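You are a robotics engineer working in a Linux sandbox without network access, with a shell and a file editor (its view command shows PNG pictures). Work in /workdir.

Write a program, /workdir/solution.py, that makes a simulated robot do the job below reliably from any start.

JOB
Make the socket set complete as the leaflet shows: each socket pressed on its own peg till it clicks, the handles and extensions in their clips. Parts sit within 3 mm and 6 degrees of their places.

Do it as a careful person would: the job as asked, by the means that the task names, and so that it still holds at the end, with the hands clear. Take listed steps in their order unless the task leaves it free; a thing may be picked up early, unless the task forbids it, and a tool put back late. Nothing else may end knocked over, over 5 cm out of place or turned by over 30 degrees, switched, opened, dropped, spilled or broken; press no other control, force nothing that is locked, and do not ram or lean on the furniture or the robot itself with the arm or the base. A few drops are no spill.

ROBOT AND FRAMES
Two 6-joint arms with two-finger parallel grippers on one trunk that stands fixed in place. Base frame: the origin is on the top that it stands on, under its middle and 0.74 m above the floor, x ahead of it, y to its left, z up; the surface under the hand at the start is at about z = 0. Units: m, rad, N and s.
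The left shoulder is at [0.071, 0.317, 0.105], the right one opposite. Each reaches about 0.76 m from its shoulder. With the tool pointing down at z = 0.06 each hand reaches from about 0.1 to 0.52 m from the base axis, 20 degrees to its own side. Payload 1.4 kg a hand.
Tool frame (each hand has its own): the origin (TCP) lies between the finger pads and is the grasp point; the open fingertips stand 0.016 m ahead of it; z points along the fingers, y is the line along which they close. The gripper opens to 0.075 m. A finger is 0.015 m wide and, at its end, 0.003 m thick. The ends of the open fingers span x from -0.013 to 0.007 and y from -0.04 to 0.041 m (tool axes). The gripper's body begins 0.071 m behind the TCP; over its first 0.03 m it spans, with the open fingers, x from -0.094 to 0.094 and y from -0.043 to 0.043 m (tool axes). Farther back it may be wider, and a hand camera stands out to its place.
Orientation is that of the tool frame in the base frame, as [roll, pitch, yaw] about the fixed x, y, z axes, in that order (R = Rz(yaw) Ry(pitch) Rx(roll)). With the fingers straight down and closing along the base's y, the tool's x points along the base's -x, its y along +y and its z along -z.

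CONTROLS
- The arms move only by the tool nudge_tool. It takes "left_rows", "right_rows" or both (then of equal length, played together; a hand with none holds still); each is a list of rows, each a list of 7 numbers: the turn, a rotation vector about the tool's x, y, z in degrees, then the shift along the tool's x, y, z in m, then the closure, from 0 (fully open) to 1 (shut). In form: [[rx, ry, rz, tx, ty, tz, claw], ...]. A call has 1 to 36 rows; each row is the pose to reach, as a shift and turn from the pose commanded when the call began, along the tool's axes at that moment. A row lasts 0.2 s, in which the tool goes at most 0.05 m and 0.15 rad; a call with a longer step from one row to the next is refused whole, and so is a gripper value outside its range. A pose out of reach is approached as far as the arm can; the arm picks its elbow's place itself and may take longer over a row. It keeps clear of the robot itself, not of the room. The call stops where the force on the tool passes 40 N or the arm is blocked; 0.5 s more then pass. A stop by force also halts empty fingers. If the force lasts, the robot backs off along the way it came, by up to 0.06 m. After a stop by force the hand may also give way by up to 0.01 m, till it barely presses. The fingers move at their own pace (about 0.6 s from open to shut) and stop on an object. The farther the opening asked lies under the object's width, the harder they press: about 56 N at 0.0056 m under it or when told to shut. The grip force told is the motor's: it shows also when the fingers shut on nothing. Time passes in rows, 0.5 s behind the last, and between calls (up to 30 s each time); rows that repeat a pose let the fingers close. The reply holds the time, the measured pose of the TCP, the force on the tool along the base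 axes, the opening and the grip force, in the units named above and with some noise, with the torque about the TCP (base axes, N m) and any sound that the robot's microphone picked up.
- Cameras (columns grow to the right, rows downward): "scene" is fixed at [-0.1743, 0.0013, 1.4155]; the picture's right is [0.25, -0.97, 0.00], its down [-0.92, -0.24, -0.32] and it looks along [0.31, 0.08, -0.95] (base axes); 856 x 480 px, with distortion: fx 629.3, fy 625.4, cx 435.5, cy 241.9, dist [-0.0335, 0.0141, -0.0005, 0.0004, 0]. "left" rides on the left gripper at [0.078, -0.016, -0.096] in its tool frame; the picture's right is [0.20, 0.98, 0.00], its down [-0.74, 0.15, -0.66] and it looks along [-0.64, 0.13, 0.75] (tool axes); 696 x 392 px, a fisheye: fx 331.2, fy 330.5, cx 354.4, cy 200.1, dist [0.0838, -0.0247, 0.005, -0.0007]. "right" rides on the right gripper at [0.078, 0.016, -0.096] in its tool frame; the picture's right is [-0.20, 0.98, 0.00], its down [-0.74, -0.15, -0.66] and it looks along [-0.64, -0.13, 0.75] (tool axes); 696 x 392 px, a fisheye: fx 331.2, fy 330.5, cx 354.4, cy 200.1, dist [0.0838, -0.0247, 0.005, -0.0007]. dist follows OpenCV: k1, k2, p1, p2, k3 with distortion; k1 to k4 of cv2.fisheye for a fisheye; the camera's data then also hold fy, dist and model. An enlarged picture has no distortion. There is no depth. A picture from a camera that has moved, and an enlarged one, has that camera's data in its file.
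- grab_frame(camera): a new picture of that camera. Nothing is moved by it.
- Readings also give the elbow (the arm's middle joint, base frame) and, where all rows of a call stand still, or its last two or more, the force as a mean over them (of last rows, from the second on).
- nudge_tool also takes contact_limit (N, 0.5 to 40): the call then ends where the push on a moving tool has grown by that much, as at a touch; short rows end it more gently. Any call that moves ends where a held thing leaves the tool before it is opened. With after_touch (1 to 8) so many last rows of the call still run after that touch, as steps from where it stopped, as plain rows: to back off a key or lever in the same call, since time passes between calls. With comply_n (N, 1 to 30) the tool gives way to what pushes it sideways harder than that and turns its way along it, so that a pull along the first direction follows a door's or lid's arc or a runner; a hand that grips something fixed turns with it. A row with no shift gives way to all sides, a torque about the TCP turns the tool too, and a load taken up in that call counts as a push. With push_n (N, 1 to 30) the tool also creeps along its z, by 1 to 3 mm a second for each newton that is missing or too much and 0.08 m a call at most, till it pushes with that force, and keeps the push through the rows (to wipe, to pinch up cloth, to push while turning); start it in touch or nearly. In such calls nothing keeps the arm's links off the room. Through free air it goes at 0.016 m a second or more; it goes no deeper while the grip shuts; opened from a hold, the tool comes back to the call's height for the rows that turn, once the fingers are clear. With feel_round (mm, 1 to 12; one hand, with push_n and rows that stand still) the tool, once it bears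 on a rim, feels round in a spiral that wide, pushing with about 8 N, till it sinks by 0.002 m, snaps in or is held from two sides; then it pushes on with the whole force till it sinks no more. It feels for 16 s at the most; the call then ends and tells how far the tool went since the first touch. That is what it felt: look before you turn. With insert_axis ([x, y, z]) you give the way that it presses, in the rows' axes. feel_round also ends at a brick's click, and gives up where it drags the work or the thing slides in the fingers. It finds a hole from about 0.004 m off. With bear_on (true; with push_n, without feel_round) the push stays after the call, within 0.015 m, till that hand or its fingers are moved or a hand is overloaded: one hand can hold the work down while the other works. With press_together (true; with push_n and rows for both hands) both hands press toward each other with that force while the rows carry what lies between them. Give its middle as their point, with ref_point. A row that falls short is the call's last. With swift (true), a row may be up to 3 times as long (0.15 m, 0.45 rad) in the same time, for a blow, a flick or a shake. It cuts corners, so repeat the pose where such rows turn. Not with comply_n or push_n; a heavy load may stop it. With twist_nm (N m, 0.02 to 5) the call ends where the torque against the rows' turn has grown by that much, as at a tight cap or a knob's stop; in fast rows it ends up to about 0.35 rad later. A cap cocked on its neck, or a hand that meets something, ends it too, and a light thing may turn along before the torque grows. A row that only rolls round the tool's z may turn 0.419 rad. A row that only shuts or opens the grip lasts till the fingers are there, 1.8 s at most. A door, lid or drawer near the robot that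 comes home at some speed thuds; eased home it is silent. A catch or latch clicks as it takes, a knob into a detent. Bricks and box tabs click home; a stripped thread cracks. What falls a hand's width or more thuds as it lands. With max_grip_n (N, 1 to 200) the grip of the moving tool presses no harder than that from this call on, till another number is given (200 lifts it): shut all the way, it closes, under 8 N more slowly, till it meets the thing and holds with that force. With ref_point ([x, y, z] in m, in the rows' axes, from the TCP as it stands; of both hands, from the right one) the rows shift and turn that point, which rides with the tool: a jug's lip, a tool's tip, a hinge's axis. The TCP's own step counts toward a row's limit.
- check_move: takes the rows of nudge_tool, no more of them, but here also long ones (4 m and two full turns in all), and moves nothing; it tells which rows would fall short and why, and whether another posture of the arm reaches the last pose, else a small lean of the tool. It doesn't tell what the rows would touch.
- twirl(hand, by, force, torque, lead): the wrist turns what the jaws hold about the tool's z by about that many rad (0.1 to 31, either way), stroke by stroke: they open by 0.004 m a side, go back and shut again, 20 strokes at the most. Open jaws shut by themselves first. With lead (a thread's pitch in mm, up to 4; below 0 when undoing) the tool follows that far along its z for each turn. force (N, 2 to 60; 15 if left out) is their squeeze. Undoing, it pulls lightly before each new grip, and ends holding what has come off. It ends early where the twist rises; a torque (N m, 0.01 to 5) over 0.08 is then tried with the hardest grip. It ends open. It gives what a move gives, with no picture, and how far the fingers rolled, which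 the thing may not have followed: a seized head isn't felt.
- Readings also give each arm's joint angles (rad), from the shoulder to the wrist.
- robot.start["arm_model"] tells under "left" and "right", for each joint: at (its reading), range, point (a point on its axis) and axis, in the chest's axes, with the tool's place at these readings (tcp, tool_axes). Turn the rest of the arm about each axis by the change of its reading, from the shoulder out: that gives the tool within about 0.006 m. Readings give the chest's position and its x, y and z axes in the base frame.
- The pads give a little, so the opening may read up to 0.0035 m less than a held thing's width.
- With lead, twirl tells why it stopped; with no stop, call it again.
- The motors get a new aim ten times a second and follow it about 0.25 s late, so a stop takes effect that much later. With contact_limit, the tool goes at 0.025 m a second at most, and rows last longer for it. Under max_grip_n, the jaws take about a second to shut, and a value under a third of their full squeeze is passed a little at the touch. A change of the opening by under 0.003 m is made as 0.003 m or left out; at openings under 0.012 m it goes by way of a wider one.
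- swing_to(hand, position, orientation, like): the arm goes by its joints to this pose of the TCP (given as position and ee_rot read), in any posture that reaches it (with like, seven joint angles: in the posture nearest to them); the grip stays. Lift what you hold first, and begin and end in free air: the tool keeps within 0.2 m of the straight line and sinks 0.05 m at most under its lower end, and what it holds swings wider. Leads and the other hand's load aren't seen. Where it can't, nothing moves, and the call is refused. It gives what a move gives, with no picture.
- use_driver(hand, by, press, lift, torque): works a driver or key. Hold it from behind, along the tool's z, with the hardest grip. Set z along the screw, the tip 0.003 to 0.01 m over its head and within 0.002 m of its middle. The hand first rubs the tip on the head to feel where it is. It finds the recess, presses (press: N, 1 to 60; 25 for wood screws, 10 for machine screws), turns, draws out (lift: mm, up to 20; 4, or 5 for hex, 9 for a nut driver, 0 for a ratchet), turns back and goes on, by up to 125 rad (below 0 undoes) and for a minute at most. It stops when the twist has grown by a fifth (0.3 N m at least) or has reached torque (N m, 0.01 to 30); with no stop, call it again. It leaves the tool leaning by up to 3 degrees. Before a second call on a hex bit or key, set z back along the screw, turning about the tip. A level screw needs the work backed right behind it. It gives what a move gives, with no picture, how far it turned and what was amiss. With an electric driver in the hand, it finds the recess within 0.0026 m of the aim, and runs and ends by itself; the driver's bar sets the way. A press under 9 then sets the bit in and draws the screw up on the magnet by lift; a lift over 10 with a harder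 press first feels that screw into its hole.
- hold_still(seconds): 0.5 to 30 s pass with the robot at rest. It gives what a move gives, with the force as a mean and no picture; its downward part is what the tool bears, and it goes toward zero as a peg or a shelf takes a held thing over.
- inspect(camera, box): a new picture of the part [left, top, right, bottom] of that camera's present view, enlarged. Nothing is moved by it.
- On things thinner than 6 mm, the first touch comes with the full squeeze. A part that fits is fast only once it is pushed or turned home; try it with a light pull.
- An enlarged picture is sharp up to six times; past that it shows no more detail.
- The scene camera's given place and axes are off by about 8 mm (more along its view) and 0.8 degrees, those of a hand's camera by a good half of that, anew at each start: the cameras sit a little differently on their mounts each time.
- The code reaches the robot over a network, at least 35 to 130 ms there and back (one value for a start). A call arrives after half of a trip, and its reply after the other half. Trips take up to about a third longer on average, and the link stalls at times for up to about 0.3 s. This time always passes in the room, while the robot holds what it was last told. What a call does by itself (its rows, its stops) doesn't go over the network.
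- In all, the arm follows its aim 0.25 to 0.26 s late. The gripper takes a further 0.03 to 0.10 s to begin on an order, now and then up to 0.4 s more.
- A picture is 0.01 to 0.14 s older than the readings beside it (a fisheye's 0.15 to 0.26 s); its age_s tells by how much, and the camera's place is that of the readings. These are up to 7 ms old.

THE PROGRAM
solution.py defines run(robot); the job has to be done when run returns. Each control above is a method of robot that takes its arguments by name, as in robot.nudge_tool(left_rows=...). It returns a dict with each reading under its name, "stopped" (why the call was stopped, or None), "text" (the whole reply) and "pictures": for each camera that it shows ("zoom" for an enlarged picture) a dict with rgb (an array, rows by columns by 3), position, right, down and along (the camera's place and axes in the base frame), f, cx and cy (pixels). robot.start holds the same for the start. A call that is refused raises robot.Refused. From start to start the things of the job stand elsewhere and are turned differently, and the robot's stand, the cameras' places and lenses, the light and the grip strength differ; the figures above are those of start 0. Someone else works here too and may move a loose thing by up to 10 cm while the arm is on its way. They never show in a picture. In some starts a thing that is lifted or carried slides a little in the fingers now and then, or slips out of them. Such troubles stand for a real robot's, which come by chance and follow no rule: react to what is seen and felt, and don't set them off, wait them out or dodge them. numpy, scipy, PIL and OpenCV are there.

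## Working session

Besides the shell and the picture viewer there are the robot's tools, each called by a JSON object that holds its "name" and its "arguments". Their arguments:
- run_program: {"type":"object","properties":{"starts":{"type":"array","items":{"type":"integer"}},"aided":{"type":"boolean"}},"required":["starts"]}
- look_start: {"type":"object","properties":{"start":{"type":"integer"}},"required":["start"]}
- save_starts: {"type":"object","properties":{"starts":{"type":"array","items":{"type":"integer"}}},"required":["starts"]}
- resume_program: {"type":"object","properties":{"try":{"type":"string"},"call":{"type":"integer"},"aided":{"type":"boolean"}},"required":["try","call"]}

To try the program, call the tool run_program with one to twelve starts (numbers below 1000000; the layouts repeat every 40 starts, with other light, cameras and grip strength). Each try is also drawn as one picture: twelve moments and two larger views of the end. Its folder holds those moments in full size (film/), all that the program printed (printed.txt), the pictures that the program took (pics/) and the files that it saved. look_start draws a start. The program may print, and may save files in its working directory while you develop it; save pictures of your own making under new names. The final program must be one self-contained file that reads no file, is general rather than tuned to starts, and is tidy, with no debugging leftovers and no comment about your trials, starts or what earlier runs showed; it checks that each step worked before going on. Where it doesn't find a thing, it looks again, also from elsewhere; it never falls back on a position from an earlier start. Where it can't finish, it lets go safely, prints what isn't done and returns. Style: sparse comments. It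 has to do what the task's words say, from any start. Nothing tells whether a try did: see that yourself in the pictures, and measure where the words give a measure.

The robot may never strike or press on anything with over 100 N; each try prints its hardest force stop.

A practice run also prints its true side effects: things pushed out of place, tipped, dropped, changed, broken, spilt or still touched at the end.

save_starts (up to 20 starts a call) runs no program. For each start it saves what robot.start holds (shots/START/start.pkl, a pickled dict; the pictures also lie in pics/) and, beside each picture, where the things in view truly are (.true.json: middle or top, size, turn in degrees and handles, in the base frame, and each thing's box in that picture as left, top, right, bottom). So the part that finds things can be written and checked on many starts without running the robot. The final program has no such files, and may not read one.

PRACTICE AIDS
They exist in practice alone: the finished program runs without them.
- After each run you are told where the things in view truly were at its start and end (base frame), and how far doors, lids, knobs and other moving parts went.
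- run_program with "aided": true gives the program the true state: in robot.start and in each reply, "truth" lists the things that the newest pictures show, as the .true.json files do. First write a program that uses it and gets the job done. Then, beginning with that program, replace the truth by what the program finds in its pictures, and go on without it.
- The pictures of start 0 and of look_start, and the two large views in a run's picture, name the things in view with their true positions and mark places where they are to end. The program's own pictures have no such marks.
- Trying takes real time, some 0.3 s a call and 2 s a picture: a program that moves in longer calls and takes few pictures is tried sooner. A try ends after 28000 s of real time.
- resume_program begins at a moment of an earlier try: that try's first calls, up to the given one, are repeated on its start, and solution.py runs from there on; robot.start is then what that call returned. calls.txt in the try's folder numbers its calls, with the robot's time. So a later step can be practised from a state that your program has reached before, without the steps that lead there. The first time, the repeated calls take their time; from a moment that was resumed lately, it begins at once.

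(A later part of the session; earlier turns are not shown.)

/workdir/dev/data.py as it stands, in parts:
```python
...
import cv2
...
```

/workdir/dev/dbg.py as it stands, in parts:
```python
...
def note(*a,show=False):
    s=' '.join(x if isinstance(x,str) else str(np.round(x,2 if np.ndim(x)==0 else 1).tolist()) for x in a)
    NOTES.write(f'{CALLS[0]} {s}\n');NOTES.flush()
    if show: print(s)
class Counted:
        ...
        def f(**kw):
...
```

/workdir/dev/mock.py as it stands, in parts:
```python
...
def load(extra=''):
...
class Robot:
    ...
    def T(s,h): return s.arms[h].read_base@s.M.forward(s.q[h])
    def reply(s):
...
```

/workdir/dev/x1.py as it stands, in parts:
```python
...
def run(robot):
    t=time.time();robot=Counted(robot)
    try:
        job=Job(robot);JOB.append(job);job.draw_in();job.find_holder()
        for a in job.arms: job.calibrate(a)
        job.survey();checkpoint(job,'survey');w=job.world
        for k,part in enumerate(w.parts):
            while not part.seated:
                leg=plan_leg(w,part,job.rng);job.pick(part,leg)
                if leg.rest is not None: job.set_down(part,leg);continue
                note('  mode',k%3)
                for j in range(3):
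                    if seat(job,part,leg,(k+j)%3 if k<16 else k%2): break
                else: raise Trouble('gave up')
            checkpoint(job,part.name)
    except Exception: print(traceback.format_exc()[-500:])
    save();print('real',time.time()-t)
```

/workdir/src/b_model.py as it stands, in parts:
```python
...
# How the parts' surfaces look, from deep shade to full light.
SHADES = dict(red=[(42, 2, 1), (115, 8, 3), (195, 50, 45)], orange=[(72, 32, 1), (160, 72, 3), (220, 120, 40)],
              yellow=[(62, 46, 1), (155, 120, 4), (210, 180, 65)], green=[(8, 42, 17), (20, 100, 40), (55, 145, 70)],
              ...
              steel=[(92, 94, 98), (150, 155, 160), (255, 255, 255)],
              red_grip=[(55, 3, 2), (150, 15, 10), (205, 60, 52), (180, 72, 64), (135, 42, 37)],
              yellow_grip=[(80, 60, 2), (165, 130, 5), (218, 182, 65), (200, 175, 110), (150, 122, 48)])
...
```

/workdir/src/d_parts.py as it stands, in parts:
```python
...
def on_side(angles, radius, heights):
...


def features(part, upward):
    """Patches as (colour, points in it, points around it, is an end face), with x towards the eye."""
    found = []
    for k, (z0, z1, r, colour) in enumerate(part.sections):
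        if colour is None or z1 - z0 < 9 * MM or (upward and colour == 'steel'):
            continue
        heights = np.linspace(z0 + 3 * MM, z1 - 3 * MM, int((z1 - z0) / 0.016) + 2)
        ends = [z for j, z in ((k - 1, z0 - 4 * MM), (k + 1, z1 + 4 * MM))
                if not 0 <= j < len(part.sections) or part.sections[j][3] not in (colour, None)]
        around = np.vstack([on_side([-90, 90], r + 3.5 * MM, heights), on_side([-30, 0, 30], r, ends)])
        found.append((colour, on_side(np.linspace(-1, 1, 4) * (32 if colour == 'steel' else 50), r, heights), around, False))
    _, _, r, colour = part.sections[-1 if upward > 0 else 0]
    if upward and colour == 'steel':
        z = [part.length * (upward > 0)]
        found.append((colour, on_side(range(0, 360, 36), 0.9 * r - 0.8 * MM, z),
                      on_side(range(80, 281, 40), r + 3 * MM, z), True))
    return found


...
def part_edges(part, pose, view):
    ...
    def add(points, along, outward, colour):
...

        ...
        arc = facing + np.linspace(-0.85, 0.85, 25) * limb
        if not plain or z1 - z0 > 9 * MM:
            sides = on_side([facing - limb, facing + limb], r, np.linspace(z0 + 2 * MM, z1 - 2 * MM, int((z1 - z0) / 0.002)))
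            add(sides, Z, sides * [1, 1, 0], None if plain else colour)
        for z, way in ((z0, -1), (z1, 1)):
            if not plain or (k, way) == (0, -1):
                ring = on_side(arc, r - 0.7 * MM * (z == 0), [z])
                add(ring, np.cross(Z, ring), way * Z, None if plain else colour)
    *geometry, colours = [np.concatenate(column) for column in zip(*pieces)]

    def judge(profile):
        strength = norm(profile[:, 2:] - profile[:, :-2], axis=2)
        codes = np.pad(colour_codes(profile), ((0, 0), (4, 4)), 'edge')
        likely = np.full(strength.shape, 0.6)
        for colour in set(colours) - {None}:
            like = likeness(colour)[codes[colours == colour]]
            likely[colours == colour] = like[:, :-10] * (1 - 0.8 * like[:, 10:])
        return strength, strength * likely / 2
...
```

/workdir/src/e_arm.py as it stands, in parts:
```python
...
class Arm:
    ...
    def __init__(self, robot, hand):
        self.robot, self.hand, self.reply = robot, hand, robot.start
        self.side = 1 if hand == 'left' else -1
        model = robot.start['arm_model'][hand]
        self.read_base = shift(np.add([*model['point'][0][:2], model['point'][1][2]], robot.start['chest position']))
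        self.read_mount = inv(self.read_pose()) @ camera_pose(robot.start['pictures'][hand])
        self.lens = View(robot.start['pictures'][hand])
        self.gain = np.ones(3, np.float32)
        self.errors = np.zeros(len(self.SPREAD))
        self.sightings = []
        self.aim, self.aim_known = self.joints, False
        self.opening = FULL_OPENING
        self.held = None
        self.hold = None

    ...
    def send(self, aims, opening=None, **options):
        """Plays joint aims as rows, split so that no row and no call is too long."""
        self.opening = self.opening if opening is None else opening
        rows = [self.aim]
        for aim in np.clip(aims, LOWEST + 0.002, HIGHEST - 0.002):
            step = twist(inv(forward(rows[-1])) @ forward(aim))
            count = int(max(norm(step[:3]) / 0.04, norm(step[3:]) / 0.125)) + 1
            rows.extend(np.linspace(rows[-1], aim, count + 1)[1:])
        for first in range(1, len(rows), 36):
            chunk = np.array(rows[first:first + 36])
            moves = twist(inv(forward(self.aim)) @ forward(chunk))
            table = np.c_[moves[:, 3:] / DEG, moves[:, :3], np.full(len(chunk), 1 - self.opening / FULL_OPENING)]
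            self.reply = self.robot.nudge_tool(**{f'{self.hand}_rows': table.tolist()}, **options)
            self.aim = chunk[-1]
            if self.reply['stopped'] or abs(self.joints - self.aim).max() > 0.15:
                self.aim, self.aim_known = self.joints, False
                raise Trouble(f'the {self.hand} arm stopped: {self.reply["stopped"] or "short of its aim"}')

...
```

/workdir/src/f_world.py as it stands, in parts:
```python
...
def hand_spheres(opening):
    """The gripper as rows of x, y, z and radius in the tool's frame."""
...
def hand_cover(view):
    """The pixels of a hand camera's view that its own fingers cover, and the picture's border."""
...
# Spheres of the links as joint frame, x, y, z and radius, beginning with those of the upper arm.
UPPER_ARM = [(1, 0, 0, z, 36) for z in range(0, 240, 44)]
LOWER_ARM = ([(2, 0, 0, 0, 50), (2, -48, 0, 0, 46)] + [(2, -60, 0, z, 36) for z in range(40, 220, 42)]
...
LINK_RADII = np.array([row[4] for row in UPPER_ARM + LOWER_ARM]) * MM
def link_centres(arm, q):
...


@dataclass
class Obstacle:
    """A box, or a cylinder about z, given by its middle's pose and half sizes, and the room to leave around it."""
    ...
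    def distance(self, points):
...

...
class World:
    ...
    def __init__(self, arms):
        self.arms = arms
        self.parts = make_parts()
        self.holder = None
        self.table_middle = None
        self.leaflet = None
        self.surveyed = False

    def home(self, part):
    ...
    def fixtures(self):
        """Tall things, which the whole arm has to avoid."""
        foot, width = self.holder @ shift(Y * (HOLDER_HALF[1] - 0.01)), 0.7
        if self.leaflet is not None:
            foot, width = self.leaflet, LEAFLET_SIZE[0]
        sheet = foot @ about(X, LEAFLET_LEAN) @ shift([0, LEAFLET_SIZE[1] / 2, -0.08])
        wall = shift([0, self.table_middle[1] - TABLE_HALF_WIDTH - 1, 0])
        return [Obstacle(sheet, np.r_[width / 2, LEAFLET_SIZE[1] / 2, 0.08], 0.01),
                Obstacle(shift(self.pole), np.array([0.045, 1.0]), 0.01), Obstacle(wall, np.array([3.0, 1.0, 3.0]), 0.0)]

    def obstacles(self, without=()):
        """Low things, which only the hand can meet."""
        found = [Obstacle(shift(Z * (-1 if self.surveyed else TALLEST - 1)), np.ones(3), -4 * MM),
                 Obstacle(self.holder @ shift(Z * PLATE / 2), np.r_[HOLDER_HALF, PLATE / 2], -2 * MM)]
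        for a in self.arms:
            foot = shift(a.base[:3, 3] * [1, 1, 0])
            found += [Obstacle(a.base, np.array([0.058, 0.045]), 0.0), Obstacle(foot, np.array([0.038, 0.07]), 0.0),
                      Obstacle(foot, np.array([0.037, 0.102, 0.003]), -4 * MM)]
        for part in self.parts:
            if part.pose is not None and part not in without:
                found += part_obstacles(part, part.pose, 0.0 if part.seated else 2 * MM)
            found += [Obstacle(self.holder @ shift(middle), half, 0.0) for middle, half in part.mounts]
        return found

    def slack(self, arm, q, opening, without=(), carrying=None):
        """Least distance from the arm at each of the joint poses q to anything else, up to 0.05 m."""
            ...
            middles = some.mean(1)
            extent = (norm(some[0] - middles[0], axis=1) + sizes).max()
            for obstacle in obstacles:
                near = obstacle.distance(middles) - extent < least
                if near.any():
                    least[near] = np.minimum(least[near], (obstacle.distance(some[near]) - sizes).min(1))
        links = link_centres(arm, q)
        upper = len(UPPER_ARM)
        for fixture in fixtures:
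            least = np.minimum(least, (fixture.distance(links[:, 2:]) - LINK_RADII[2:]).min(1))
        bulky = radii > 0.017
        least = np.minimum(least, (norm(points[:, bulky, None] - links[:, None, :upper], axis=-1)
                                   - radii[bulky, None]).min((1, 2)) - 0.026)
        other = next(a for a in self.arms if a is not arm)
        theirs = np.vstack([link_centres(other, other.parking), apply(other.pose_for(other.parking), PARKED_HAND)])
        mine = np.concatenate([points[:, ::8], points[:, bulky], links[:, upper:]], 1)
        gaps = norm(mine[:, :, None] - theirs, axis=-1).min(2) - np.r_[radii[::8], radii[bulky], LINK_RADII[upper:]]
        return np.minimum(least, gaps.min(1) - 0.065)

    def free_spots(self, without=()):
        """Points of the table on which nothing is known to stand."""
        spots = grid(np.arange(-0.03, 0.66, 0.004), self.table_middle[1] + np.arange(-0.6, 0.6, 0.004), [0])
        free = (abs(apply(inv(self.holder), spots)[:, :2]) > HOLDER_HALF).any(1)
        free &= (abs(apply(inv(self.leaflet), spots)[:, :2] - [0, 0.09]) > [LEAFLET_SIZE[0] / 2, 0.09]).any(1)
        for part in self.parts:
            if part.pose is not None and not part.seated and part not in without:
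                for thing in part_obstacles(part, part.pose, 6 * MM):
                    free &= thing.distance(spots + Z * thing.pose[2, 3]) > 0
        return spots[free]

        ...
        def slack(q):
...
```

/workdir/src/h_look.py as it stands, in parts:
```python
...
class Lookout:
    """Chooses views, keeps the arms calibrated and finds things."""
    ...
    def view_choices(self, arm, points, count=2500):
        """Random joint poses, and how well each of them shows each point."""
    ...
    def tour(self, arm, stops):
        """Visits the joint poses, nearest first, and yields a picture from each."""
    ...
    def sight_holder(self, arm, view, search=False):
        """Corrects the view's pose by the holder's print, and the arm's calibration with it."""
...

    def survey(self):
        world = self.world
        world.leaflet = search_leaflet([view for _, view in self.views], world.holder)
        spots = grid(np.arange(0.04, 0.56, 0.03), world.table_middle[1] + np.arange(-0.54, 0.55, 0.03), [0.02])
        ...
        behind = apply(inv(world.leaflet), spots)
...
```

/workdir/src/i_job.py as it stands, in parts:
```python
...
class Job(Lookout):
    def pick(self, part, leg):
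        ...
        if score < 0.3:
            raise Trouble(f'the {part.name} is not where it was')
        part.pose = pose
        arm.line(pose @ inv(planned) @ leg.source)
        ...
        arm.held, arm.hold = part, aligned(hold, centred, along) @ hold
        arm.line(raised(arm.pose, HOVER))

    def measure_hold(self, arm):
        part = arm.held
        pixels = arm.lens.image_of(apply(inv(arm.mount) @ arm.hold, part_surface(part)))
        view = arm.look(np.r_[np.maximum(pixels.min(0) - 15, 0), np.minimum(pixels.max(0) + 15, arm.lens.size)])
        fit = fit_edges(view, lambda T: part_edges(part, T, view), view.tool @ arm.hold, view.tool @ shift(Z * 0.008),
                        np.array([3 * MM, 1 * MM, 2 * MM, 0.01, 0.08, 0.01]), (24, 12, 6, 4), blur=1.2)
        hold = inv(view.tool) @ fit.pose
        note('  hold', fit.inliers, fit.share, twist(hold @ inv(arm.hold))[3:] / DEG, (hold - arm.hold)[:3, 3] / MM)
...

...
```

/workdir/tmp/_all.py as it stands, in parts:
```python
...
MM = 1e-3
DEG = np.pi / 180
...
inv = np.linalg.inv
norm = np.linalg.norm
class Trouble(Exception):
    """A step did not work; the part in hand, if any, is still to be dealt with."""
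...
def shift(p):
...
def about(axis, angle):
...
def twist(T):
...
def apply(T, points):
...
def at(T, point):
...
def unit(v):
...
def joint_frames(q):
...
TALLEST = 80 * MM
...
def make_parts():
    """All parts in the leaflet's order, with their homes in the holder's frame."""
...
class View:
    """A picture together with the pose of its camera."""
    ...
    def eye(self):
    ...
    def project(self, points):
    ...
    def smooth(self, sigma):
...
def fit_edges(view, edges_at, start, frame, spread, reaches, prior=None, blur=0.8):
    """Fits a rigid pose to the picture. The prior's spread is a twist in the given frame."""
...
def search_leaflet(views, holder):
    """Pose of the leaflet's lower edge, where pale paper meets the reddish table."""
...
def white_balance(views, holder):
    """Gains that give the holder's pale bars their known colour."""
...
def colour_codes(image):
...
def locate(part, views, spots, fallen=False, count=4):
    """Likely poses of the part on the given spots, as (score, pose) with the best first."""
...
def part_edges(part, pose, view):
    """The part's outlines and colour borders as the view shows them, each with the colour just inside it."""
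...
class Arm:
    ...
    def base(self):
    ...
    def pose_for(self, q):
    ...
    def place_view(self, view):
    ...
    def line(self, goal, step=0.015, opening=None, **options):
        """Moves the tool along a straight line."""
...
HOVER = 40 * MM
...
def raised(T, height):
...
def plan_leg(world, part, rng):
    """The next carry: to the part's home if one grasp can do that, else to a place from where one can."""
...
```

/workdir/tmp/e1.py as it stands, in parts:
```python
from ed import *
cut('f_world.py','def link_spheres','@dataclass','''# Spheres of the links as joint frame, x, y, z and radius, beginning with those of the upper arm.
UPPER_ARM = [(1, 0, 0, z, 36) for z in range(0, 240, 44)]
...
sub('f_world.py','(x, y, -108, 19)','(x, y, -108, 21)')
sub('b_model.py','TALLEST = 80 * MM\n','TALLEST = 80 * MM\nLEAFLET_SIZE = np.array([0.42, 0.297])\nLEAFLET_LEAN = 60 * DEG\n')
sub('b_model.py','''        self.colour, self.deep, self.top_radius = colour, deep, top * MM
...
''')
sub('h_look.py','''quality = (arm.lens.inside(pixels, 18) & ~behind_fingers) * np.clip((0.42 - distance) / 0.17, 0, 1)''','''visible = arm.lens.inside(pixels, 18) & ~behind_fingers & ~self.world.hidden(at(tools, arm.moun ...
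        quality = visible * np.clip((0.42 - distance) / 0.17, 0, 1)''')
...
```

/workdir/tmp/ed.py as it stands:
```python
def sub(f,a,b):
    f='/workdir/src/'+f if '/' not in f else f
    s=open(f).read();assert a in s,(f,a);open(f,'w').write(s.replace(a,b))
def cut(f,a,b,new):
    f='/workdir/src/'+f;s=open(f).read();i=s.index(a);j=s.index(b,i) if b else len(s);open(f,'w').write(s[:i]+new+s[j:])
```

```bash
cd /workdir; cat > tmp/t6.py <<'E'
import sys,re;sys.path[:0]=['/workdir/dev']
from data import *
M=load();from _all import *
np.set_printoptions(linewidth=200,suppress=True,precision=2)
o=pickle.load(open('runs/019_start73/probe.pkl','rb'));r=Robot(M,73);L=Lookout(r);arm=L.arms[0];Q=[];B=[]
for p,t in o:
    m=re.search(r'\(row (\d+): ([^;]*)',t)
    n=12 if not m else int(m[1])-1
    for q in p[4:n]: Q.append(q);B.append(0)
    if m and 'body' in m[2]: Q.append(p[n]);B.append(1)
Q=np.array(Q);B=np.array(B)>0;T=arm.pose_for(Q);S=hand_spheres(0.0375);P=apply(T,S[:,:3]);R=S[:,3];links=link_centres(arm,Q)
w=L.world;w.holder=shift([5,0,0]);w.table_middle=np.zeros(3);w.surveyed=True
sl=w.slack(arm,Q,0.0375)
print(B.sum(),len(B),'slack of bad',np.percentile(sl[B],[5,25,50,75,95,100])*1e3,'good',np.percentile(sl[~B],[0,1,5,25])*1e3)
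foot=arm.base[:3,3]*[1,1,0];near=norm(T[:,:2,3]-foot[:2],axis=1)<norm(T[:,:2,3],axis=1)+.03
def D(o,P,R): d=o.distance(P)-R;return d.min(1),d.argmin(1)
for name,o_,k in(('pole',Obstacle(np.eye(4),np.array([0.0,1]),0),~near),('base',Obstacle(shift(foot),np.array([0.0,0.15]),0),near)):
    d,i=D(o_,P,R);print(name,'bad',np.percentile(d[k&B],[0,5,25,50,75,95,100])*1e3,'good',np.percentile(d[k&~B],[0,1,5,25])*1e3)
    for j in np.flatnonzero(k&B)[np.argsort(-d[k&B])[:8]]: print('   bad',Q[j],(d[j]*1e3).round(),S[i[j]]*1e3,P[j,i[j]]*1e3,T[j,:3,3]*1e3)
    for j in np.flatnonzero(k&~B)[np.argsort(d[k&~B])[:5]]: print('   good',Q[j],(d[j]*1e3).round(),S[i[j]]*1e3,P[j,i[j]]*1e3,T[j,:3,3]*1e3)
pickle.dump((Q,B,near),open('tmp/probe.pkl','wb'))
E
python tmp/t6.py
```

```text
283 5849 slack of bad [-80.24 -67.59 -49.49 -15.43   3.15  38.11] good [-92.77 -71.44 -61.42 -18.79]
pole bad [-18.87 -14.26  -9.78  -6.41   2.56  58.16  93.11] good [-17.66 -13.65  -7.88  14.99]
   bad [-2.3  -0.12  1.8   1.35 -0.    0.48] 93.0 [  0.  34. -78.  16.] [-57.58  92.68 234.68] [-74.79 118.64 155.5 ]
   bad [-2.28 -0.12  1.8   1.35 -0.   -1.58] 91.0 [-86. -17. -78.  16.] [-85.    65.44 238.66] [-145.19  127.66  159.44]
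   bad [-2.35 -0.12  1.8   1.35 -0.    0.74] 87.0 [  58.   18. -108.   21.] [-15.61 106.81 260.57] [-81.87 114.52 156.16]
   bad [-2.26 -0.12  1.8   1.35 -0.    0.74] 77.0 [  0.  34. -78.  16.] [-54.67  75.1  236.04] [-64.53 102.66 156.14]
   bad [-2.15 -0.12  1.8   1.35 -0.    0.26] 68.0 [-34.4  34.  -78.   16. ] [-51.01  67.3  236.94] [-52.53 108.9  155.14]
   bad [-2.16 -0.12  1.8   1.35 -0.   -1.33] 62.0 [-86.   0. -78.  16.] [-54.35  56.21 238.02] [-116.45  113.42  158.33]
   bad [-2.21 -0.12  1.8   1.35 -0.    0.86] 62.0 [  0.  34. -78.  16.] [-45.5   63.26 236.72] [-52.74  90.79 156.53]
   bad [-2.19 -0.12  1.8   1.35 -0.    0.91] 58.0 [  0.  34. -78.  16.] [-44.28  59.6  237.01] [-50.07  87.15 156.71]
   good [-1.42 -0.13  1.9   1.36 -0.22 -1.83] -18.0 [  86.  -18. -108.   21.] [ -1.37  -3.04 218.76] [ 91.72  50.3  130.03]
   good [-1.43 -0.05  1.79  1.32 -0.01 -1.91] -17.0 [  58.   18. -108.   21.] [ -1.84   3.79 255.54] [ 60.75   5.85 148.63]
   good [-1.55  0.14  1.66  1.24 -0.07 -0.95] -16.0 [  30.  -18. -108.   21.] [ -1.99   4.05 232.05] [ 40.36  -9.46 127.59]
   good [-1.32 -0.11  1.87  1.31  0.11 -1.64] -16.0 [  86.  -18. -108.   21.] [  0.21  -4.62 263.92] [ 65.68  28.8  145.68]
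   good [-1.33  0.04  1.68  1.35  0.02 -1.57] -16.0 [  86.   18. -108.   21.] [ -2.4    3.96 261.57] [ 85.35  -1.93 153.64]
base bad [-9.96  3.23 26.07 34.71 45.51 58.3  64.13] good [ 0.02 28.24 52.13 89.17]
   bad [ 2.1  -0.4   2.41  1.3   0.15 -0.64] 64.0 [  58.   18. -108.   21.] [ 80.98 372.11 190.04] [ 58.14 403.09  72.27]
   bad [ 1.85 -0.59  2.62  1.1  -0.03 -1.17] 61.0 [  0.  34. -78.  16.] [ 63.91 377.01 106.03] [ 65.72 411.05  28.06]
   bad [-1.27 -0.03  2.36  1.21  0.17 -0.39] 61.0 [  86.   18. -108.   21.] [ 39.53 224.96 176.38] [ 48.3  187.62  42.54]
   bad [ 1.87 -0.56  2.56  1.17  0.05 -1.05] 61.0 [  0.  34. -78.  16.] [ 63.02 376.49 121.97] [ 74.76 408.7   44.09]
   bad [-1.4  -0.33  2.31  1.47 -0.    0.01] 59.0 [  86.  -18. -108.   21.] [ 46.81 278.27 226.4 ] [ 72.59 232.27  97.54]
   bad [ 1.79 -0.6   2.6   1.01 -0.15 -0.85] 59.0 [  58.   18. -108.   21.] [101.51 368.07 124.06] [ 41.28 420.56  29.35]
   bad [-0.55 -0.43  2.62  1.17  0.31 -0.95] 57.0 [  0.  34. -78.  16.] [ 87.67 232.66 113.17] [ 75.93 189.69  40.67]
   bad [ 0.15 -0.66  2.63  1.2   0.4   1.66] 55.0 [-17.2 -34.  -78.   16. ] [130.46 303.23 106.45] [165.43 290.73  27.98]
   good [ 1.14 -0.89  2.39  1.17 -0.12 -0.23] 0.0 [  86.   18. -108.   21.] [ 63.76 297.35 170.49] [104.01 418.84 115.67]
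   good [ 0.04 -0.65  2.52  1.19 -0.02 -0.29] 0.0 [  86.   18. -108.   21.] [ 53.9  281.06 156.93] [149.19 294.77  56.34]
   good [-0.48 -0.72  2.42  1.2  -0.05 -0.23] 2.0 [  86.   18. -108.   21.] [ 56.53 291.37 170.55] [158.25 247.33  86.29]
   good [-0.76 -0.51  2.47  1.16 -0.   -0.26] 4.0 [  86.   18. -108.   21.] [ 58.83 278.98 162.97] [127.73 220.86  56.86]
   good [-0.21 -0.44  2.5   1.21  0.04 -0.28] 7.0 [  86.   18. -108.   21.] [ 61.89 278.11 167.42] [134.26 264.71  49.24]
```

```bash
cd /workdir; cat > tmp/t7.py <<'E'
import sys,re;sys.path[:0]=['/workdir/dev']
from data import *
M=load();from _all import *
from scipy.optimize import differential_evolution as de
np.set_printoptions(linewidth=200,suppress=True,precision=1)
Q,B,near=pickle.load(open('tmp/probe.pkl','rb'));r=Robot(M,73);L=Lookout(r);arm=L.arms[0]
T=arm.pose_for(Q);S=hand_spheres(0.0375);P=apply(T,S[:,:3]);R=S[:,3];F=[arm.base@f for f in joint_frames(Q)]
groups=dict(fing=S[:,2]>-.06,body=abs(S[:,2]+.078)<1e-4,cam=(S[:,0]>.02),motor=(S[:,0]<-.04)&(S[:,2]<-.1))
def seg(P,a,b):
    a,b=a[:,None],b[:,None];t=np.clip(((P-a)*(b-a)).sum(-1)/((b-a)**2).sum(-1),0,1);return norm(P-a-t[...,None]*(b-a),axis=-1)
o=np.ones((len(Q),1));foot=arm.base[:3,3]*[1,1,0]
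segs=dict(col=(o*foot,o*(foot+Z*.06)),sh=(at(F[1],-.03*Y),at(F[1],.03*Y)),up=(at(F[1],Z*.03),at(F[1],Z*.264)),pb=(o*0*Z,o*Z*.05),pole=(o*[-.01,0,.05],o*[-.12,0,.6]))
names=[];D=[]
for s,(a,b) in segs.items():
    d=seg(P,a,b)-R
    for g,k in groups.items(): names.append(s+'-'+g);D.append(d[:,k].min(1))
D=np.array(D).T*1e3
good=np.percentile(D[~B],0.1,axis=0)
print({n:round(g) for n,g in zip(names,good)})
rest=B&~(D<good).any(1);print('unexplained',rest.sum(),'of',B.sum(),'near',(rest&near).sum())
th=good.copy()
for it in range(14):
    rest=B&~(D<th).any(1)&(Q[:,0]>-2.0);ok=~B&~(D<th).any(1)
    if not rest.any():break
    best=max((((D[rest,j]<th[j]+s).sum()/(3+(D[ok,j]<th[j]+s).sum()),j,s) for j in range(len(th)) for s in(2,4,6,10,15,20,30)))
    th[best[1]]+=best[2];print(names[best[1]],round(th[best[1]]),'bad left',(B&~(D<th).any(1)&(Q[:,0]>-2)).sum(),'good lost',(~B&(D<th).any(1)).sum())
E
python tmp/t7.py
```

```text
{'col-fing': 69, 'col-body': 83, 'col-cam': 63, 'col-motor': 124, 'sh-fing': 34, 'sh-body': 41, 'sh-cam': 18, 'sh-motor': 81, 'up-fing': 51, 'up-body': 48, 'up-cam': 10, 'up-motor': 85, 'pb-fing': 35, 'pb-body': 61, 'pb-cam': 75, 'pb-motor': 100, 'pole-fing': 16, 'pole-body': 12, 'pole-cam': 7, 'pole-motor': 36}
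unexplained 99 of 283 near 35
pole-body 16 bad left 67 good lost 78
pole-cam 11 bad left 56 good lost 84
up-cam 25 bad left 41 good lost 98
up-cam 27 bad left 35 good lost 102
up-cam 29 bad left 32 good lost 106
pole-fing 20 bad left 26 good lost 120
col-cam 73 bad left 24 good lost 125
col-cam 75 bad left 23 good lost 126
pole-cam 13 bad left 21 good lost 132
pb-fing 39 bad left 19 good lost 138
col-fing 71 bad left 18 good lost 140
col-cam 90 bad left 14 good lost 162
pb-fing 43 bad left 13 good lost 167
pole-cam 17 bad left 11 good lost 183
```

```bash
cd /workdir; python - <<'E'
import sys;sys.path[:0]=['tmp']
from ed import *
sub('f_world.py',"UPPER_ARM = [(1, 0, 0, z, 36) for z in range(0, 240, 44)]","UPPER_ARM = [(1, 0, y, 0, 40) for y in (-30, 0, 30)] + [(1, 0, 0, z, 48) for z in range(30, 240, 30)]")
sub('f_world.py',"[Obstacle(a.base, np.array([0.058, 0.045]), 0.0), Obstacle(foot, np.array([0.038, 0.07]), 0.0),\n                      Obstacle(foot,","[Obstacle(foot, np.array([0.042, 0.1]), 0.0), Obstacle(foot,")
sub('f_world.py',"""                Obstacle(shift(self.pole), np.array([0.045, 1.0]), 0.01), Obstacle(wall,""","""                Obstacle(shift(self.pole), np.array([0.05, 0.06]), 0.0),
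                Obstacle(shift(self.pole) @ about(Y, -0.18), np.array([0.038, 1.0]), 0.0), Obstacle(wall,""")
cut('f_world.py',"        for fixture in fixtures:","        other = next","""        for fixture in fixtures:
            least = np.minimum(least, (fixture.distance(links[:, upper - 4:]) - LINK_RADII[upper - 4:]).min(1))
        outer = (radii > 0) | (np.arange(len(radii)) % 7 == 0)
        mine, sizes = points[:, outer], radii[outer]
        slim = np.where(spheres[outer, 0] > 0.025, 0.005, sizes)
        least = np.minimum(least, (gaps(mine, links[:, :upper], LINK_RADII[:upper]) - slim).min(1))
""")
cut('f_world.py',"        mine = np.concatenate([points[:, ::8]","    def free_spots","""        mine, sizes = np.concatenate([mine, links[:, upper:]], 1), np.r_[sizes, LINK_RADII[upper:]]
        least = np.minimum(least, (gaps(mine, theirs[None], 0.065) - sizes).min(1))
        for refused in arm.refused:
            least[abs(q - refused).max(1) < 0.12] = -0.01
        return least

""")
sub('f_world.py','''@dataclass
class Obstacle''','''def gaps(points, centres, radii):
    """Distance from each point to the nearest of the spheres."""
    squares = (points ** 2).sum(-1)[..., None] + (centres ** 2).sum(-1)[:, None] - 2 * points @ centres.swapaxes(1, 2)
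    return (np.sqrt(np.maximum(squares, 0)) - radii).min(-1)


@dataclass
class Obstacle''')
sub('e_arm.py',"        self.sightings = []\n","        self.sightings = []\n        self.refused = []\n")
sub('e_arm.py',"""            if self.reply['stopped'] or abs""","""            if 'body' in (self.reply['stopped'] or ''):
                ahead = min(abs(chunk - self.joints).max(1).argmin() + 1, len(chunk) - 1)
                self.refused += [chunk[ahead]]
            if self.reply['stopped'] or abs""")
E
cat > tmp/t8.py <<'E'
import sys,re;sys.path[:0]=['/workdir/dev']
from data import *
M=load();from _all import *
Q,B,near=pickle.load(open('tmp/probe.pkl','rb'));r=Robot(M,73);L=Lookout(r);arm=L.arms[0]
w=L.world;w.holder=shift([5,0,0]);w.table_middle=np.zeros(3);w.surveyed=True;t=time.time()
sl=w.slack(arm,Q,0.0375);print(time.time()-t)
for k in(near,~near&(Q[:,0]>-2)): print((sl[B&k]>.0015).sum(),(B&k).sum(),np.sort(sl[B&k])[-6:].round(3),(sl[~B&k]<.0015).mean())
E
python tmp/t8.py; python tmp/t_plan.py 0 5 > tmp/o1.txt & sleep 1; python tmp/t_plan.py 5 9; wait; cat tmp/o1.txt
```

```text
0.7523903846740723
10 106 [0.005 0.009 0.011 0.011 0.012 0.014] 0.025312066574202496
1 158 [-0.016 -0.014 -0.013 -0.012  0.     0.011] 0.23452647278150635
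016_start73 red:l14 ora:l13 yel:l14 gre:r13 tea:l15 blu:r14 pur:l14 pin:r14 bro:l15 whi:r11 bla:l15 gre:r15 dee:l15 dee:r14 dee:l15 dee:l15 rat:l12 sho:r5 spi:l11 lon:r11l6 12
016_start69 red:l15 ora:l12 yel:l14 gre:r14 tea:l14 blu:l14 pur:l14 pin:r14 bro:l14 whi:l14 bla:l15 gre:l15 dee:l15 dee:r15 dee:l15 dee:l15 rat:l11 sho:r5 spi:l12l12 lon:r11l10 12
016_start62 red:l15 ora:r14 yel:r14 gre:r14 tea:l15r14 blu:r13 pur:r10 pin:r13 bro:l15 whi:r15 bla:l11 gre:r15 dee:r15 dee:r14 dee:r14 dee:r13 rat:l11 sho:r2 spi:l12r12 lon:r9r11 11
016_start46 red:l14 ora:r10 yel:l14 gre:r14 tea:l13 blu:r14 pur:l7 pin:r13 bro:l15 whi:r13 bla:l14 gre:r15 dee:r15 dee:r14 dee:l13 dee:l13 rat:l12 sho:r10r4 spi:l10 lon:r11l8 12
013_start3 red:r15 ora:r14 yel:r14 gre:r14 tea:r12 blu:r14 pur:r12 pin:r14 bro:r15 whi:r15 bla:l15 gre:r15 dee:r15 dee:r14 dee:r14 dee:r15 rat:l8 sho:r4 spi:l12r11 lon:r6 10
015_start55 red:r15 ora:r14 yel:r14 gre:r14 tea:r12 blu:r14 pur:r14 pin:r14 bro:r14 whi:r15 bla:r14 gre:r15 dee:r15 dee:r14 dee:r12 dee:r15 rat:l8 sho:r5 spi:l5r11 lon:r10r9 12
015_start105 red:r15 ora:r14 yel:r14 gre:r14 tea:r12 blu:r14 pur:r13 pin:r14 bro:r15 whi:r15 bla:r14 gre:r15 dee:r15 dee:r14 dee:r14 dee:r15 rat:l8 sho:r4 spi:r8 lon:r6 9
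016_start40 red:l15 ora:l7 yel:l14 gre:l14 tea:l14 blu:r15 pur:l14 pin:r14 bro:l14 whi:l15 bla:l15 gre:l7 dee:l15 dee:r15 dee:l15 dee:l15 rat:l10 sho:r5 spi:l12l12 lon:r11l10 12
016_start52 red:l12 ora:r14l14 yel:l14 gre:r14 tea:l14 blu:l15 pur:l14 pin:r14 bro:l15 whi:l14 bla:l15 gre:r15 dee:l15 dee:r14 dee:l15 dee:l15 rat:l11 sho:r5 spi:l12 lon:r10l8 13
```

```bash
cd /workdir; python - <<'E'
import sys;sys.path[:0]=['tmp']
from ed import *
cut('h_look.py','    def survey(self)',None,'''    def scan(self, spots):
        """Takes views that together show each spot from more than one side."""
        cells = np.unique(np.round(spots / 0.03), axis=0) * 0.03 + Z * 0.02
        need = np.full(len(cells), 2.0)
        views = []
        for arm in sorted(self.arms, key=lambda a: -abs(a.joints - a.parking).max()):
            own = cells[:, 1] * arm.side > -0.05
            if need[own].sum() < 3:
                continue
            joints, quality = self.view_choices(arm, cells)
            stops = []
            while len(joints):
                gain = np.minimum(quality, need)[:, own].sum(1)
                best = gain.argmax()
                if gain[best] < min(6, 0.12 * len(cells)):
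                    break
                stops.append(joints[best])
                need = np.maximum(need - quality[best], 0)
                quality[norm(joints - joints[best], axis=1) < 0.5] = 0
            for view in self.tour(arm, stops):
                self.sight_holder(arm, view)
                views.append(view)
        return views

    def survey(self):
        world = self.world
        world.leaflet = search_leaflet([view for _, view in self.views], world.holder)
        spots = world.free_spots()
        self.scan(spots[(abs(spots[:, :2] - [0.295, world.table_middle[1]]) < [0.255, 0.54]).all(1)])
        for arm in self.arms:
            arm.gain = white_balance([view for a, view in self.views if a is arm], world.holder)
        views = [arm.place_view(view) for arm, view in self.views]
        for part in sorted(world.parts, key=lambda p: (-p.length, -p.radius)):
            self.identify(part, views, world.free_spots())

    def identify(self, part, views, spots, fallen=False):
        found = locate(part, views, spots, fallen, count=2) if len(spots) else []
        note('  identify', part.name, [f[0] * 10 for f in found])
        part.pose = found[0][1] if found and found[0][0] > 0.45 else None
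        return part.pose is not None

    def find(self, part, around, fallen=False):
        """Looks for a part in widening circles."""
        part.pose = None
        views = []
        for radius in (0.13, 0.26, 2.0):
            spots = self.world.free_spots()
            spots = spots[norm((spots - around)[:, :2], axis=1) < radius]
            views += self.scan(spots)
            if self.identify(part, views, spots, fallen):
                return
        raise Trouble(f'the {part.name} is not to be found')


''')
sub('f_world.py',"        self.surveyed = False\n","")
sub('f_world.py',"""        found = [Obstacle(shift(Z * (-1 if self.surveyed else TALLEST - 1))""","""        floor = 0 if all(part.pose is not None for part in self.parts) else TALLEST
        found = [Obstacle(shift(Z * (floor - 1))""")
sub('i_job.py',"""            raise Trouble(f'the {part.name} is not where it was')
        part.pose = pose""","""            self.find(part, part.middle)
            return False
        part.pose = pose""")
sub('i_job.py',"""        arm.line(raised(arm.pose, HOVER))

    def measure""","""        arm.line(raised(arm.pose, HOVER))
        return True

    def measure""")
sub('dev/x1.py',"leg=plan_leg(w,part,job.rng);job.pick(part,leg)\n","leg=plan_leg(w,part,job.rng)\n                if not job.pick(part,leg): continue\n")
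E
./mk.sh dev/dbg.py dev/x1.py
```

```text
(no output)
```

{"name": "run_program", "arguments": {"starts": [73], "aided": true}}

```text
start 73: the program ran to its end; ended at 229 s after 119 calls; force stops 0; side effects: set socket32 is still touched; picture: runs/020_start73/film.png
truly, at the start (base frame, m): socket holder middle [0.267, 0.081, 0.018], turned -85.0 degrees; ratchet handle middle [0.305, 0.546, 0.017], turned 2.0 degrees; short extension middle [0.426, -0.207, 0.01], turned -97.0 degrees; long extension middle [0.312, -0.335, 0.009], turned 0.0 degrees; spinner handle middle [0.483, 0.327, 0.013], turned -108.0 degrees; red-banded socket middle [0.154, 0.337, 0.021], turned -78.0 degrees; orange-banded socket middle [0.115, -0.16, 0.021], turned 26.0 degrees; yellow-banded socket middle [0.221, 0.313, 0.021], turned 80.0 degrees; green-banded socket middle [0.281, -0.234, 0.021], turned 95.0 degrees; teal-banded socket middle [0.453, 0.485, 0.019], turned -106.0 degrees; blue-banded socket middle [0.178, -0.164, 0.019], turned -95.0 degrees; purple-banded socket middle [0.24, 0.48, 0.019], turned -5.0 degrees; pink-banded socket middle [0.371, -0.164, 0.019], turned 126.0 degrees; brown-banded socket middle [0.309, 0.415, 0.019], turned -20.0 degrees; white-banded socket middle [0.181, -0.256, 0.019], turned -55.0 degrees; black-banded socket middle [0.196, 0.447, 0.019], turned 127.0 degrees
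truly, at the end (base frame, m): socket holder middle [0.267, 0.081, 0.018], turned -85.0 degrees; ratchet handle middle [0.305, 0.546, 0.017], turned 2.0 degrees; short extension middle [0.426, -0.207, 0.01], turned -97.0 degrees; long extension middle [0.312, -0.335, 0.009], turned 0.0 degrees; spinner handle middle [0.483, 0.327, 0.013], turned -108.0 degrees; red-banded socket middle [0.329, 0.236, 0.05], turned -144.0 degrees; orange-banded socket middle [0.115, -0.16, 0.021], turned 26.0 degrees; yellow-banded socket middle [0.221, 0.313, 0.021], turned 80.0 degrees; green-banded socket middle [0.281, -0.234, 0.021], turned 95.0 degrees; teal-banded socket middle [0.453, 0.485, 0.019], turned -106.0 degrees; blue-banded socket middle [0.178, -0.164, 0.019], turned -95.0 degrees; purple-banded socket middle [0.24, 0.48, 0.019], turned -5.0 degrees; pink-banded socket middle [0.371, -0.164, 0.019], turned 126.0 degrees; brown-banded socket middle [0.309, 0.415, 0.019], turned -20.0 degrees; white-banded socket middle [0.181, -0.256, 0.019], turned -55.0 degrees; black-banded socket middle [0.196, 0.447, 0.019], turned 127.0 degrees
    return _wrapit(obj, method, *args, **kwds)
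    result = getattr(arr, method)(*args, **kwds)
numpy._core._exceptions._UFuncOutputCastingError: Cannot cast ufunc 'multiply' output from dtype('float64') to dtype('bool') with casting rule 'same_kind'

real 102.74767422676086
```

```bash
cd /workdir; tail -n +21 runs/020_start73/notes.txt | cut -c1-330 | head -90
```

```text
109 CHECKPOINT survey 109
112 pick red socket left 0.31 [3.1, -1.2, 0.0]
114   width -1.96 [-1.6, 2.4, 0.5]
115   mode 0
117   hold 37 0.41 [0.3, 1.4, -0.0] [-1.3, 0.1, 0.8]
```

```bash
cd /workdir; sed -i 's/str(np.round(x,2 if/str(np.round(np.asarray(x,float),2 if/' dev/dbg.py; cat > dev/logs.py <<'E'
import sys;sys.path[:0]=['/workdir/dev']
from data import *
def logviews(M,run,first=0):
    out=[]
    for d in pickle.load(open(f'/workdir/runs/{run}/log.pkl','rb')):
        if d['call']<first: continue
        v=M.View.__new__(M.View);v.__dict__.update(d);v.rgb=cv2.imdecode(d['png'],1);v.size=np.array(v.rgb.shape[1::-1])
        v.codes=np.where(M.hand_cover(v),-1,M.colour_codes(v.smooth(0.6)));out.append(v)
    return out
def part(M,name): return next(p for p in M.make_parts() if p.name==name)
def sheet(ims,cols,w,h=None):
    h=h or w;o=[]
    for im in ims:
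        s=min(w/im.shape[1],h/im.shape[0]);im=cv2.resize(im,None,fx=s,fy=s,interpolation=cv2.INTER_AREA if s<1 else cv2.INTER_CUBIC)[:h,:w];o.append(np.pad(im,((0,h-im.shape[0]),(0,w-im.shape[1]),(0,0))))
    o+=[o[0]*0]*(-len(o)%cols);cv2.imwrite('/workdir/tmp/a.png',np.vstack([np.hstack(o[i:i+cols]) for i in range(0,len(o),cols)])[...,::-1])
def dots(im,px,col,r=1):
    for p in px: cv2.circle(im,(int(p[0]*16),int(p[1]*16)),int(r*16),col,-1,cv2.LINE_AA,4)
E
cat > tmp/m7.py <<'E'
import sys;sys.path[:0]=['/workdir/dev']
from logs import *
M=load();from _all import *
V=logviews(M,sys.argv[1],int(sys.argv[2]));ims=[]
for v in V[:int(sys.argv[3])]:
    im=np.where((v.codes<0)[...,None],v.rgb//2+np.uint8([0,50,0]),v.rgb)
    if v.held:
        p=part(M,v.held);T=v.tool@v.hold;dots(im,v.project(apply(T,part_edges(p,T,v)[0])),(255,0,255),1.2)
    cv2.putText(im,str(v.call),(5,25),0,.8,(255,255,0),2);ims.append(im)
sheet(ims,2,696,480)
E
python tmp/m7.py 020_start73 110 4
```

```text
(no output)
```

View /workdir/tmp/a.png

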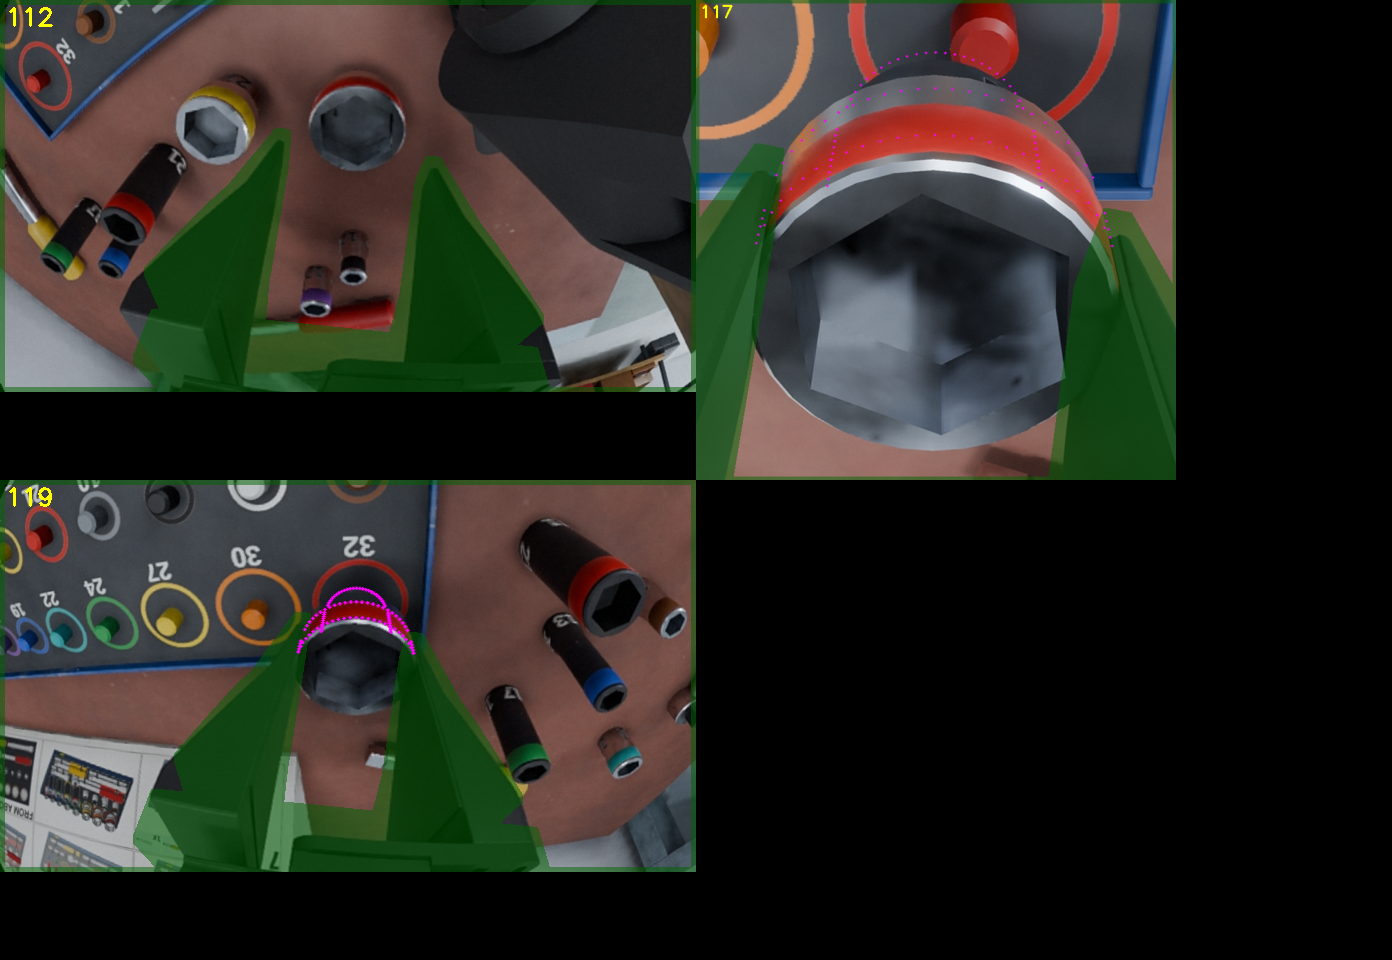

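```bash
cd /workdir; python - <<'E'
import sys;sys.path[:0]=['tmp']
from ed import *
sub('b_model.py',"              red_grip=","              metal=[(14, 15, 16), (60, 65, 70), (140, 145, 150), (255, 255, 255)],\n              red_grip=")
sub('b_model.py',"red=[(42, 2, 1), (115, 8, 3), (195, 50, 45)]","red=[(42, 2, 1), (115, 8, 3), (205, 55, 45)]")
sub('d_parts.py',"""    _, _, r, colour = part.sections[-1 if upward > 0 else 0]
    if upward and colour == 'steel':
        z = [part.length * (upward > 0)]
        found.append((colour, on_side""","""    if upward:
        r, z = part.sections[-1 if upward > 0 else 0][2], [part.length * (upward > 0)]
        found.append(('metal', on_side""")
sub('d_parts.py',"""    *geometry, colours = [np.concatenate(column) for column in zip(*pieces)]
""","""    if eye[2] > part.length and isinstance(part, Socket):
        ring = on_side(facing + np.linspace(105, 255, 30), part.top_radius - 0.9 * MM, [part.length])
        add(ring, np.cross(Z, ring), ring * [1, 1, 0], None)
    points, *rest = [np.concatenate(column) for column in zip(*pieces)]
    rays = points[:, None] + unit(eye - points)[:, None] * np.geomspace(2 * MM, 0.06, 14)[:, None]
    hidden = np.any([(rays[..., 2] > z0) & (rays[..., 2] < z1) & (norm(rays[..., :2], axis=2) < r - 0.5 * MM)
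                     for z0, z1, r, _ in part.sections], (0, 2))
    *geometry, colours = [column[~hidden] for column in (points, *rest)]
""")
open('src/d_parts.py','a').write('''def fit_part(part, view, start, frame, spread):
    per_mm = view.lens['f'] * MM / norm(view.eye - frame[:3, 3])
    return fit_edges(view, lambda T: part_edges(part, T, view), start, frame, np.array(spread),
                     np.round(np.array([4, 2.5, 1.2, 0.6, 0.5]) * per_mm + 1), blur=0.6 + 0.08 * per_mm)


''')
cut('i_job.py',"        fit = fit_edges(view, lambda T: part_edges","        hold = inv(view","""        fit = fit_part(part, view, view.tool @ arm.hold, view.tool @ shift(Z * 0.008), [3 * MM, 1.5 * MM, 2 * MM, 0.01, 0.05, 0.01])
""")
E
cat > tmp/m8.py <<'E'
import sys;sys.path[:0]=['/workdir/dev']
from logs import *
M=load();from _all import *
np.set_printoptions(linewidth=200,suppress=True,precision=1)
V=[v for v in logviews(M,sys.argv[1],int(sys.argv[2])) if v.zoom and v.held][::int(sys.argv[4]) if len(sys.argv)>4 else 1];ims=[]
for v in V[:int(sys.argv[3])]:
    p=part(M,v.held);T=v.tool@v.hold;f=fit_part(p,v,T,v.tool@shift(Z*.008),[3*MM,1.5*MM,2*MM,.01,.05,.01]);h=inv(v.tool)@f.pose
    im=v.rgb.copy();dots(im,v.project(apply(f.pose,part_edges(p,f.pose,v)[0])),(255,0,255),2)
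    print(v.call,v.held,v.size,f.inliers,round(f.share,2),twist(h@inv(v.hold))[3:]/DEG,(h-v.hold)[:3,3]*1e3,'y',(at(h,Z*(p.length-.008))[1]*1e3).round(1))
    cv2.putText(im,str(v.call),(5,35),0,1.2,(255,255,0),2);ims.append(im)
sheet(ims,4,348,420)
E
python tmp/m8.py 020_start73 110 4; ./mk.sh dev/dbg.py dev/x1.py
```

```text
117 red socket [696 696] 61 0.66 [ 0.1 -1.  -0. ] [-2.5  0.3 -0.6] y 0.3
```

{"name": "run_program", "arguments": {"starts": [73], "aided": true}}

```text
start 73: the program ran to its end; ended at 210 s after 108 calls; force stops 0; side effects: none; picture: runs/021_start73/film.png
truly, at the start (base frame, m): socket holder middle [0.267, 0.081, 0.018], turned -85.0 degrees; ratchet handle middle [0.305, 0.546, 0.017], turned 2.0 degrees; short extension middle [0.426, -0.207, 0.01], turned -97.0 degrees; long extension middle [0.312, -0.335, 0.009], turned 0.0 degrees; spinner handle middle [0.483, 0.327, 0.013], turned -108.0 degrees; red-banded socket middle [0.154, 0.337, 0.021], turned -78.0 degrees; orange-banded socket middle [0.115, -0.16, 0.021], turned 26.0 degrees; yellow-banded socket middle [0.221, 0.313, 0.021], turned 80.0 degrees; green-banded socket middle [0.281, -0.234, 0.021], turned 95.0 degrees; teal-banded socket middle [0.453, 0.485, 0.019], turned -106.0 degrees; blue-banded socket middle [0.178, -0.164, 0.019], turned -95.0 degrees; purple-banded socket middle [0.24, 0.48, 0.019], turned -5.0 degrees; pink-banded socket middle [0.371, -0.164, 0.019], turned 126.0 degrees; brown-banded socket middle [0.309, 0.415, 0.019], turned -20.0 degrees; white-banded socket middle [0.181, -0.256, 0.019], turned -55.0 degrees; black-banded socket middle [0.196, 0.447, 0.019], turned 127.0 degrees
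truly, at the end (base frame, m): socket holder middle [0.267, 0.081, 0.018], turned -85.0 degrees; ratchet handle middle [0.305, 0.546, 0.017], turned 2.0 degrees; short extension middle [0.426, -0.207, 0.01], turned -97.0 degrees; long extension middle [0.312, -0.335, 0.009], turned 0.0 degrees; spinner handle middle [0.483, 0.327, 0.013], turned -108.0 degrees; red-banded socket middle [0.154, 0.337, 0.021], turned -78.0 degrees; orange-banded socket middle [0.115, -0.16, 0.021], turned 26.0 degrees; yellow-banded socket middle [0.221, 0.313, 0.021], turned 80.0 degrees; green-banded socket middle [0.281, -0.234, 0.021], turned 95.0 degrees; teal-banded socket middle [0.453, 0.485, 0.019], turned -106.0 degrees; blue-banded socket middle [0.178, -0.164, 0.019], turned -95.0 degrees; purple-banded socket middle [0.24, 0.48, 0.019], turned -5.0 degrees; pink-banded socket middle [0.371, -0.164, 0.019], turned 126.0 degrees; brown-banded socket middle [0.309, 0.415, 0.019], turned -20.0 degrees; white-banded socket middle [0.181, -0.256, 0.019], turned -55.0 degrees; black-banded socket middle [0.196, 0.447, 0.019], turned 127.0 degrees
th[1:], opening)
    ~~~~~~~~~~~^^^^^^^^^^^^^^^^^^^
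  File "solution.py", line 760, in follow
    self.send(aims + aims[-1:], opening, **options)
    ~~~~~~~~~^^^^^^^^^^^^^^^^^^^^^^^^^^^^^^^^^^^^^^
  File "solution.py", line 750, in send
    raise Trouble(f'the {self.hand} arm stopped: {self.reply["stopped"] or "short of its aim"}')
<run_path>.Trouble: the left arm stopped: stopped in row 35 (left hand): the arm was blocked (arm near the robot's body); the commanded pose is now the measured one

real 94.99245738983154
```

```bash
cd /workdir; tail -n +21 runs/021_start73/notes.txt | cut -c1-330 | head -70
```

```text
107 CHECKPOINT survey 107
108     TEXT nudge_tool stops so far: 1 | stopped in row 35 (left hand): the arm was blocked (arm near the robot's body); the commanded pose is now the measured one
```

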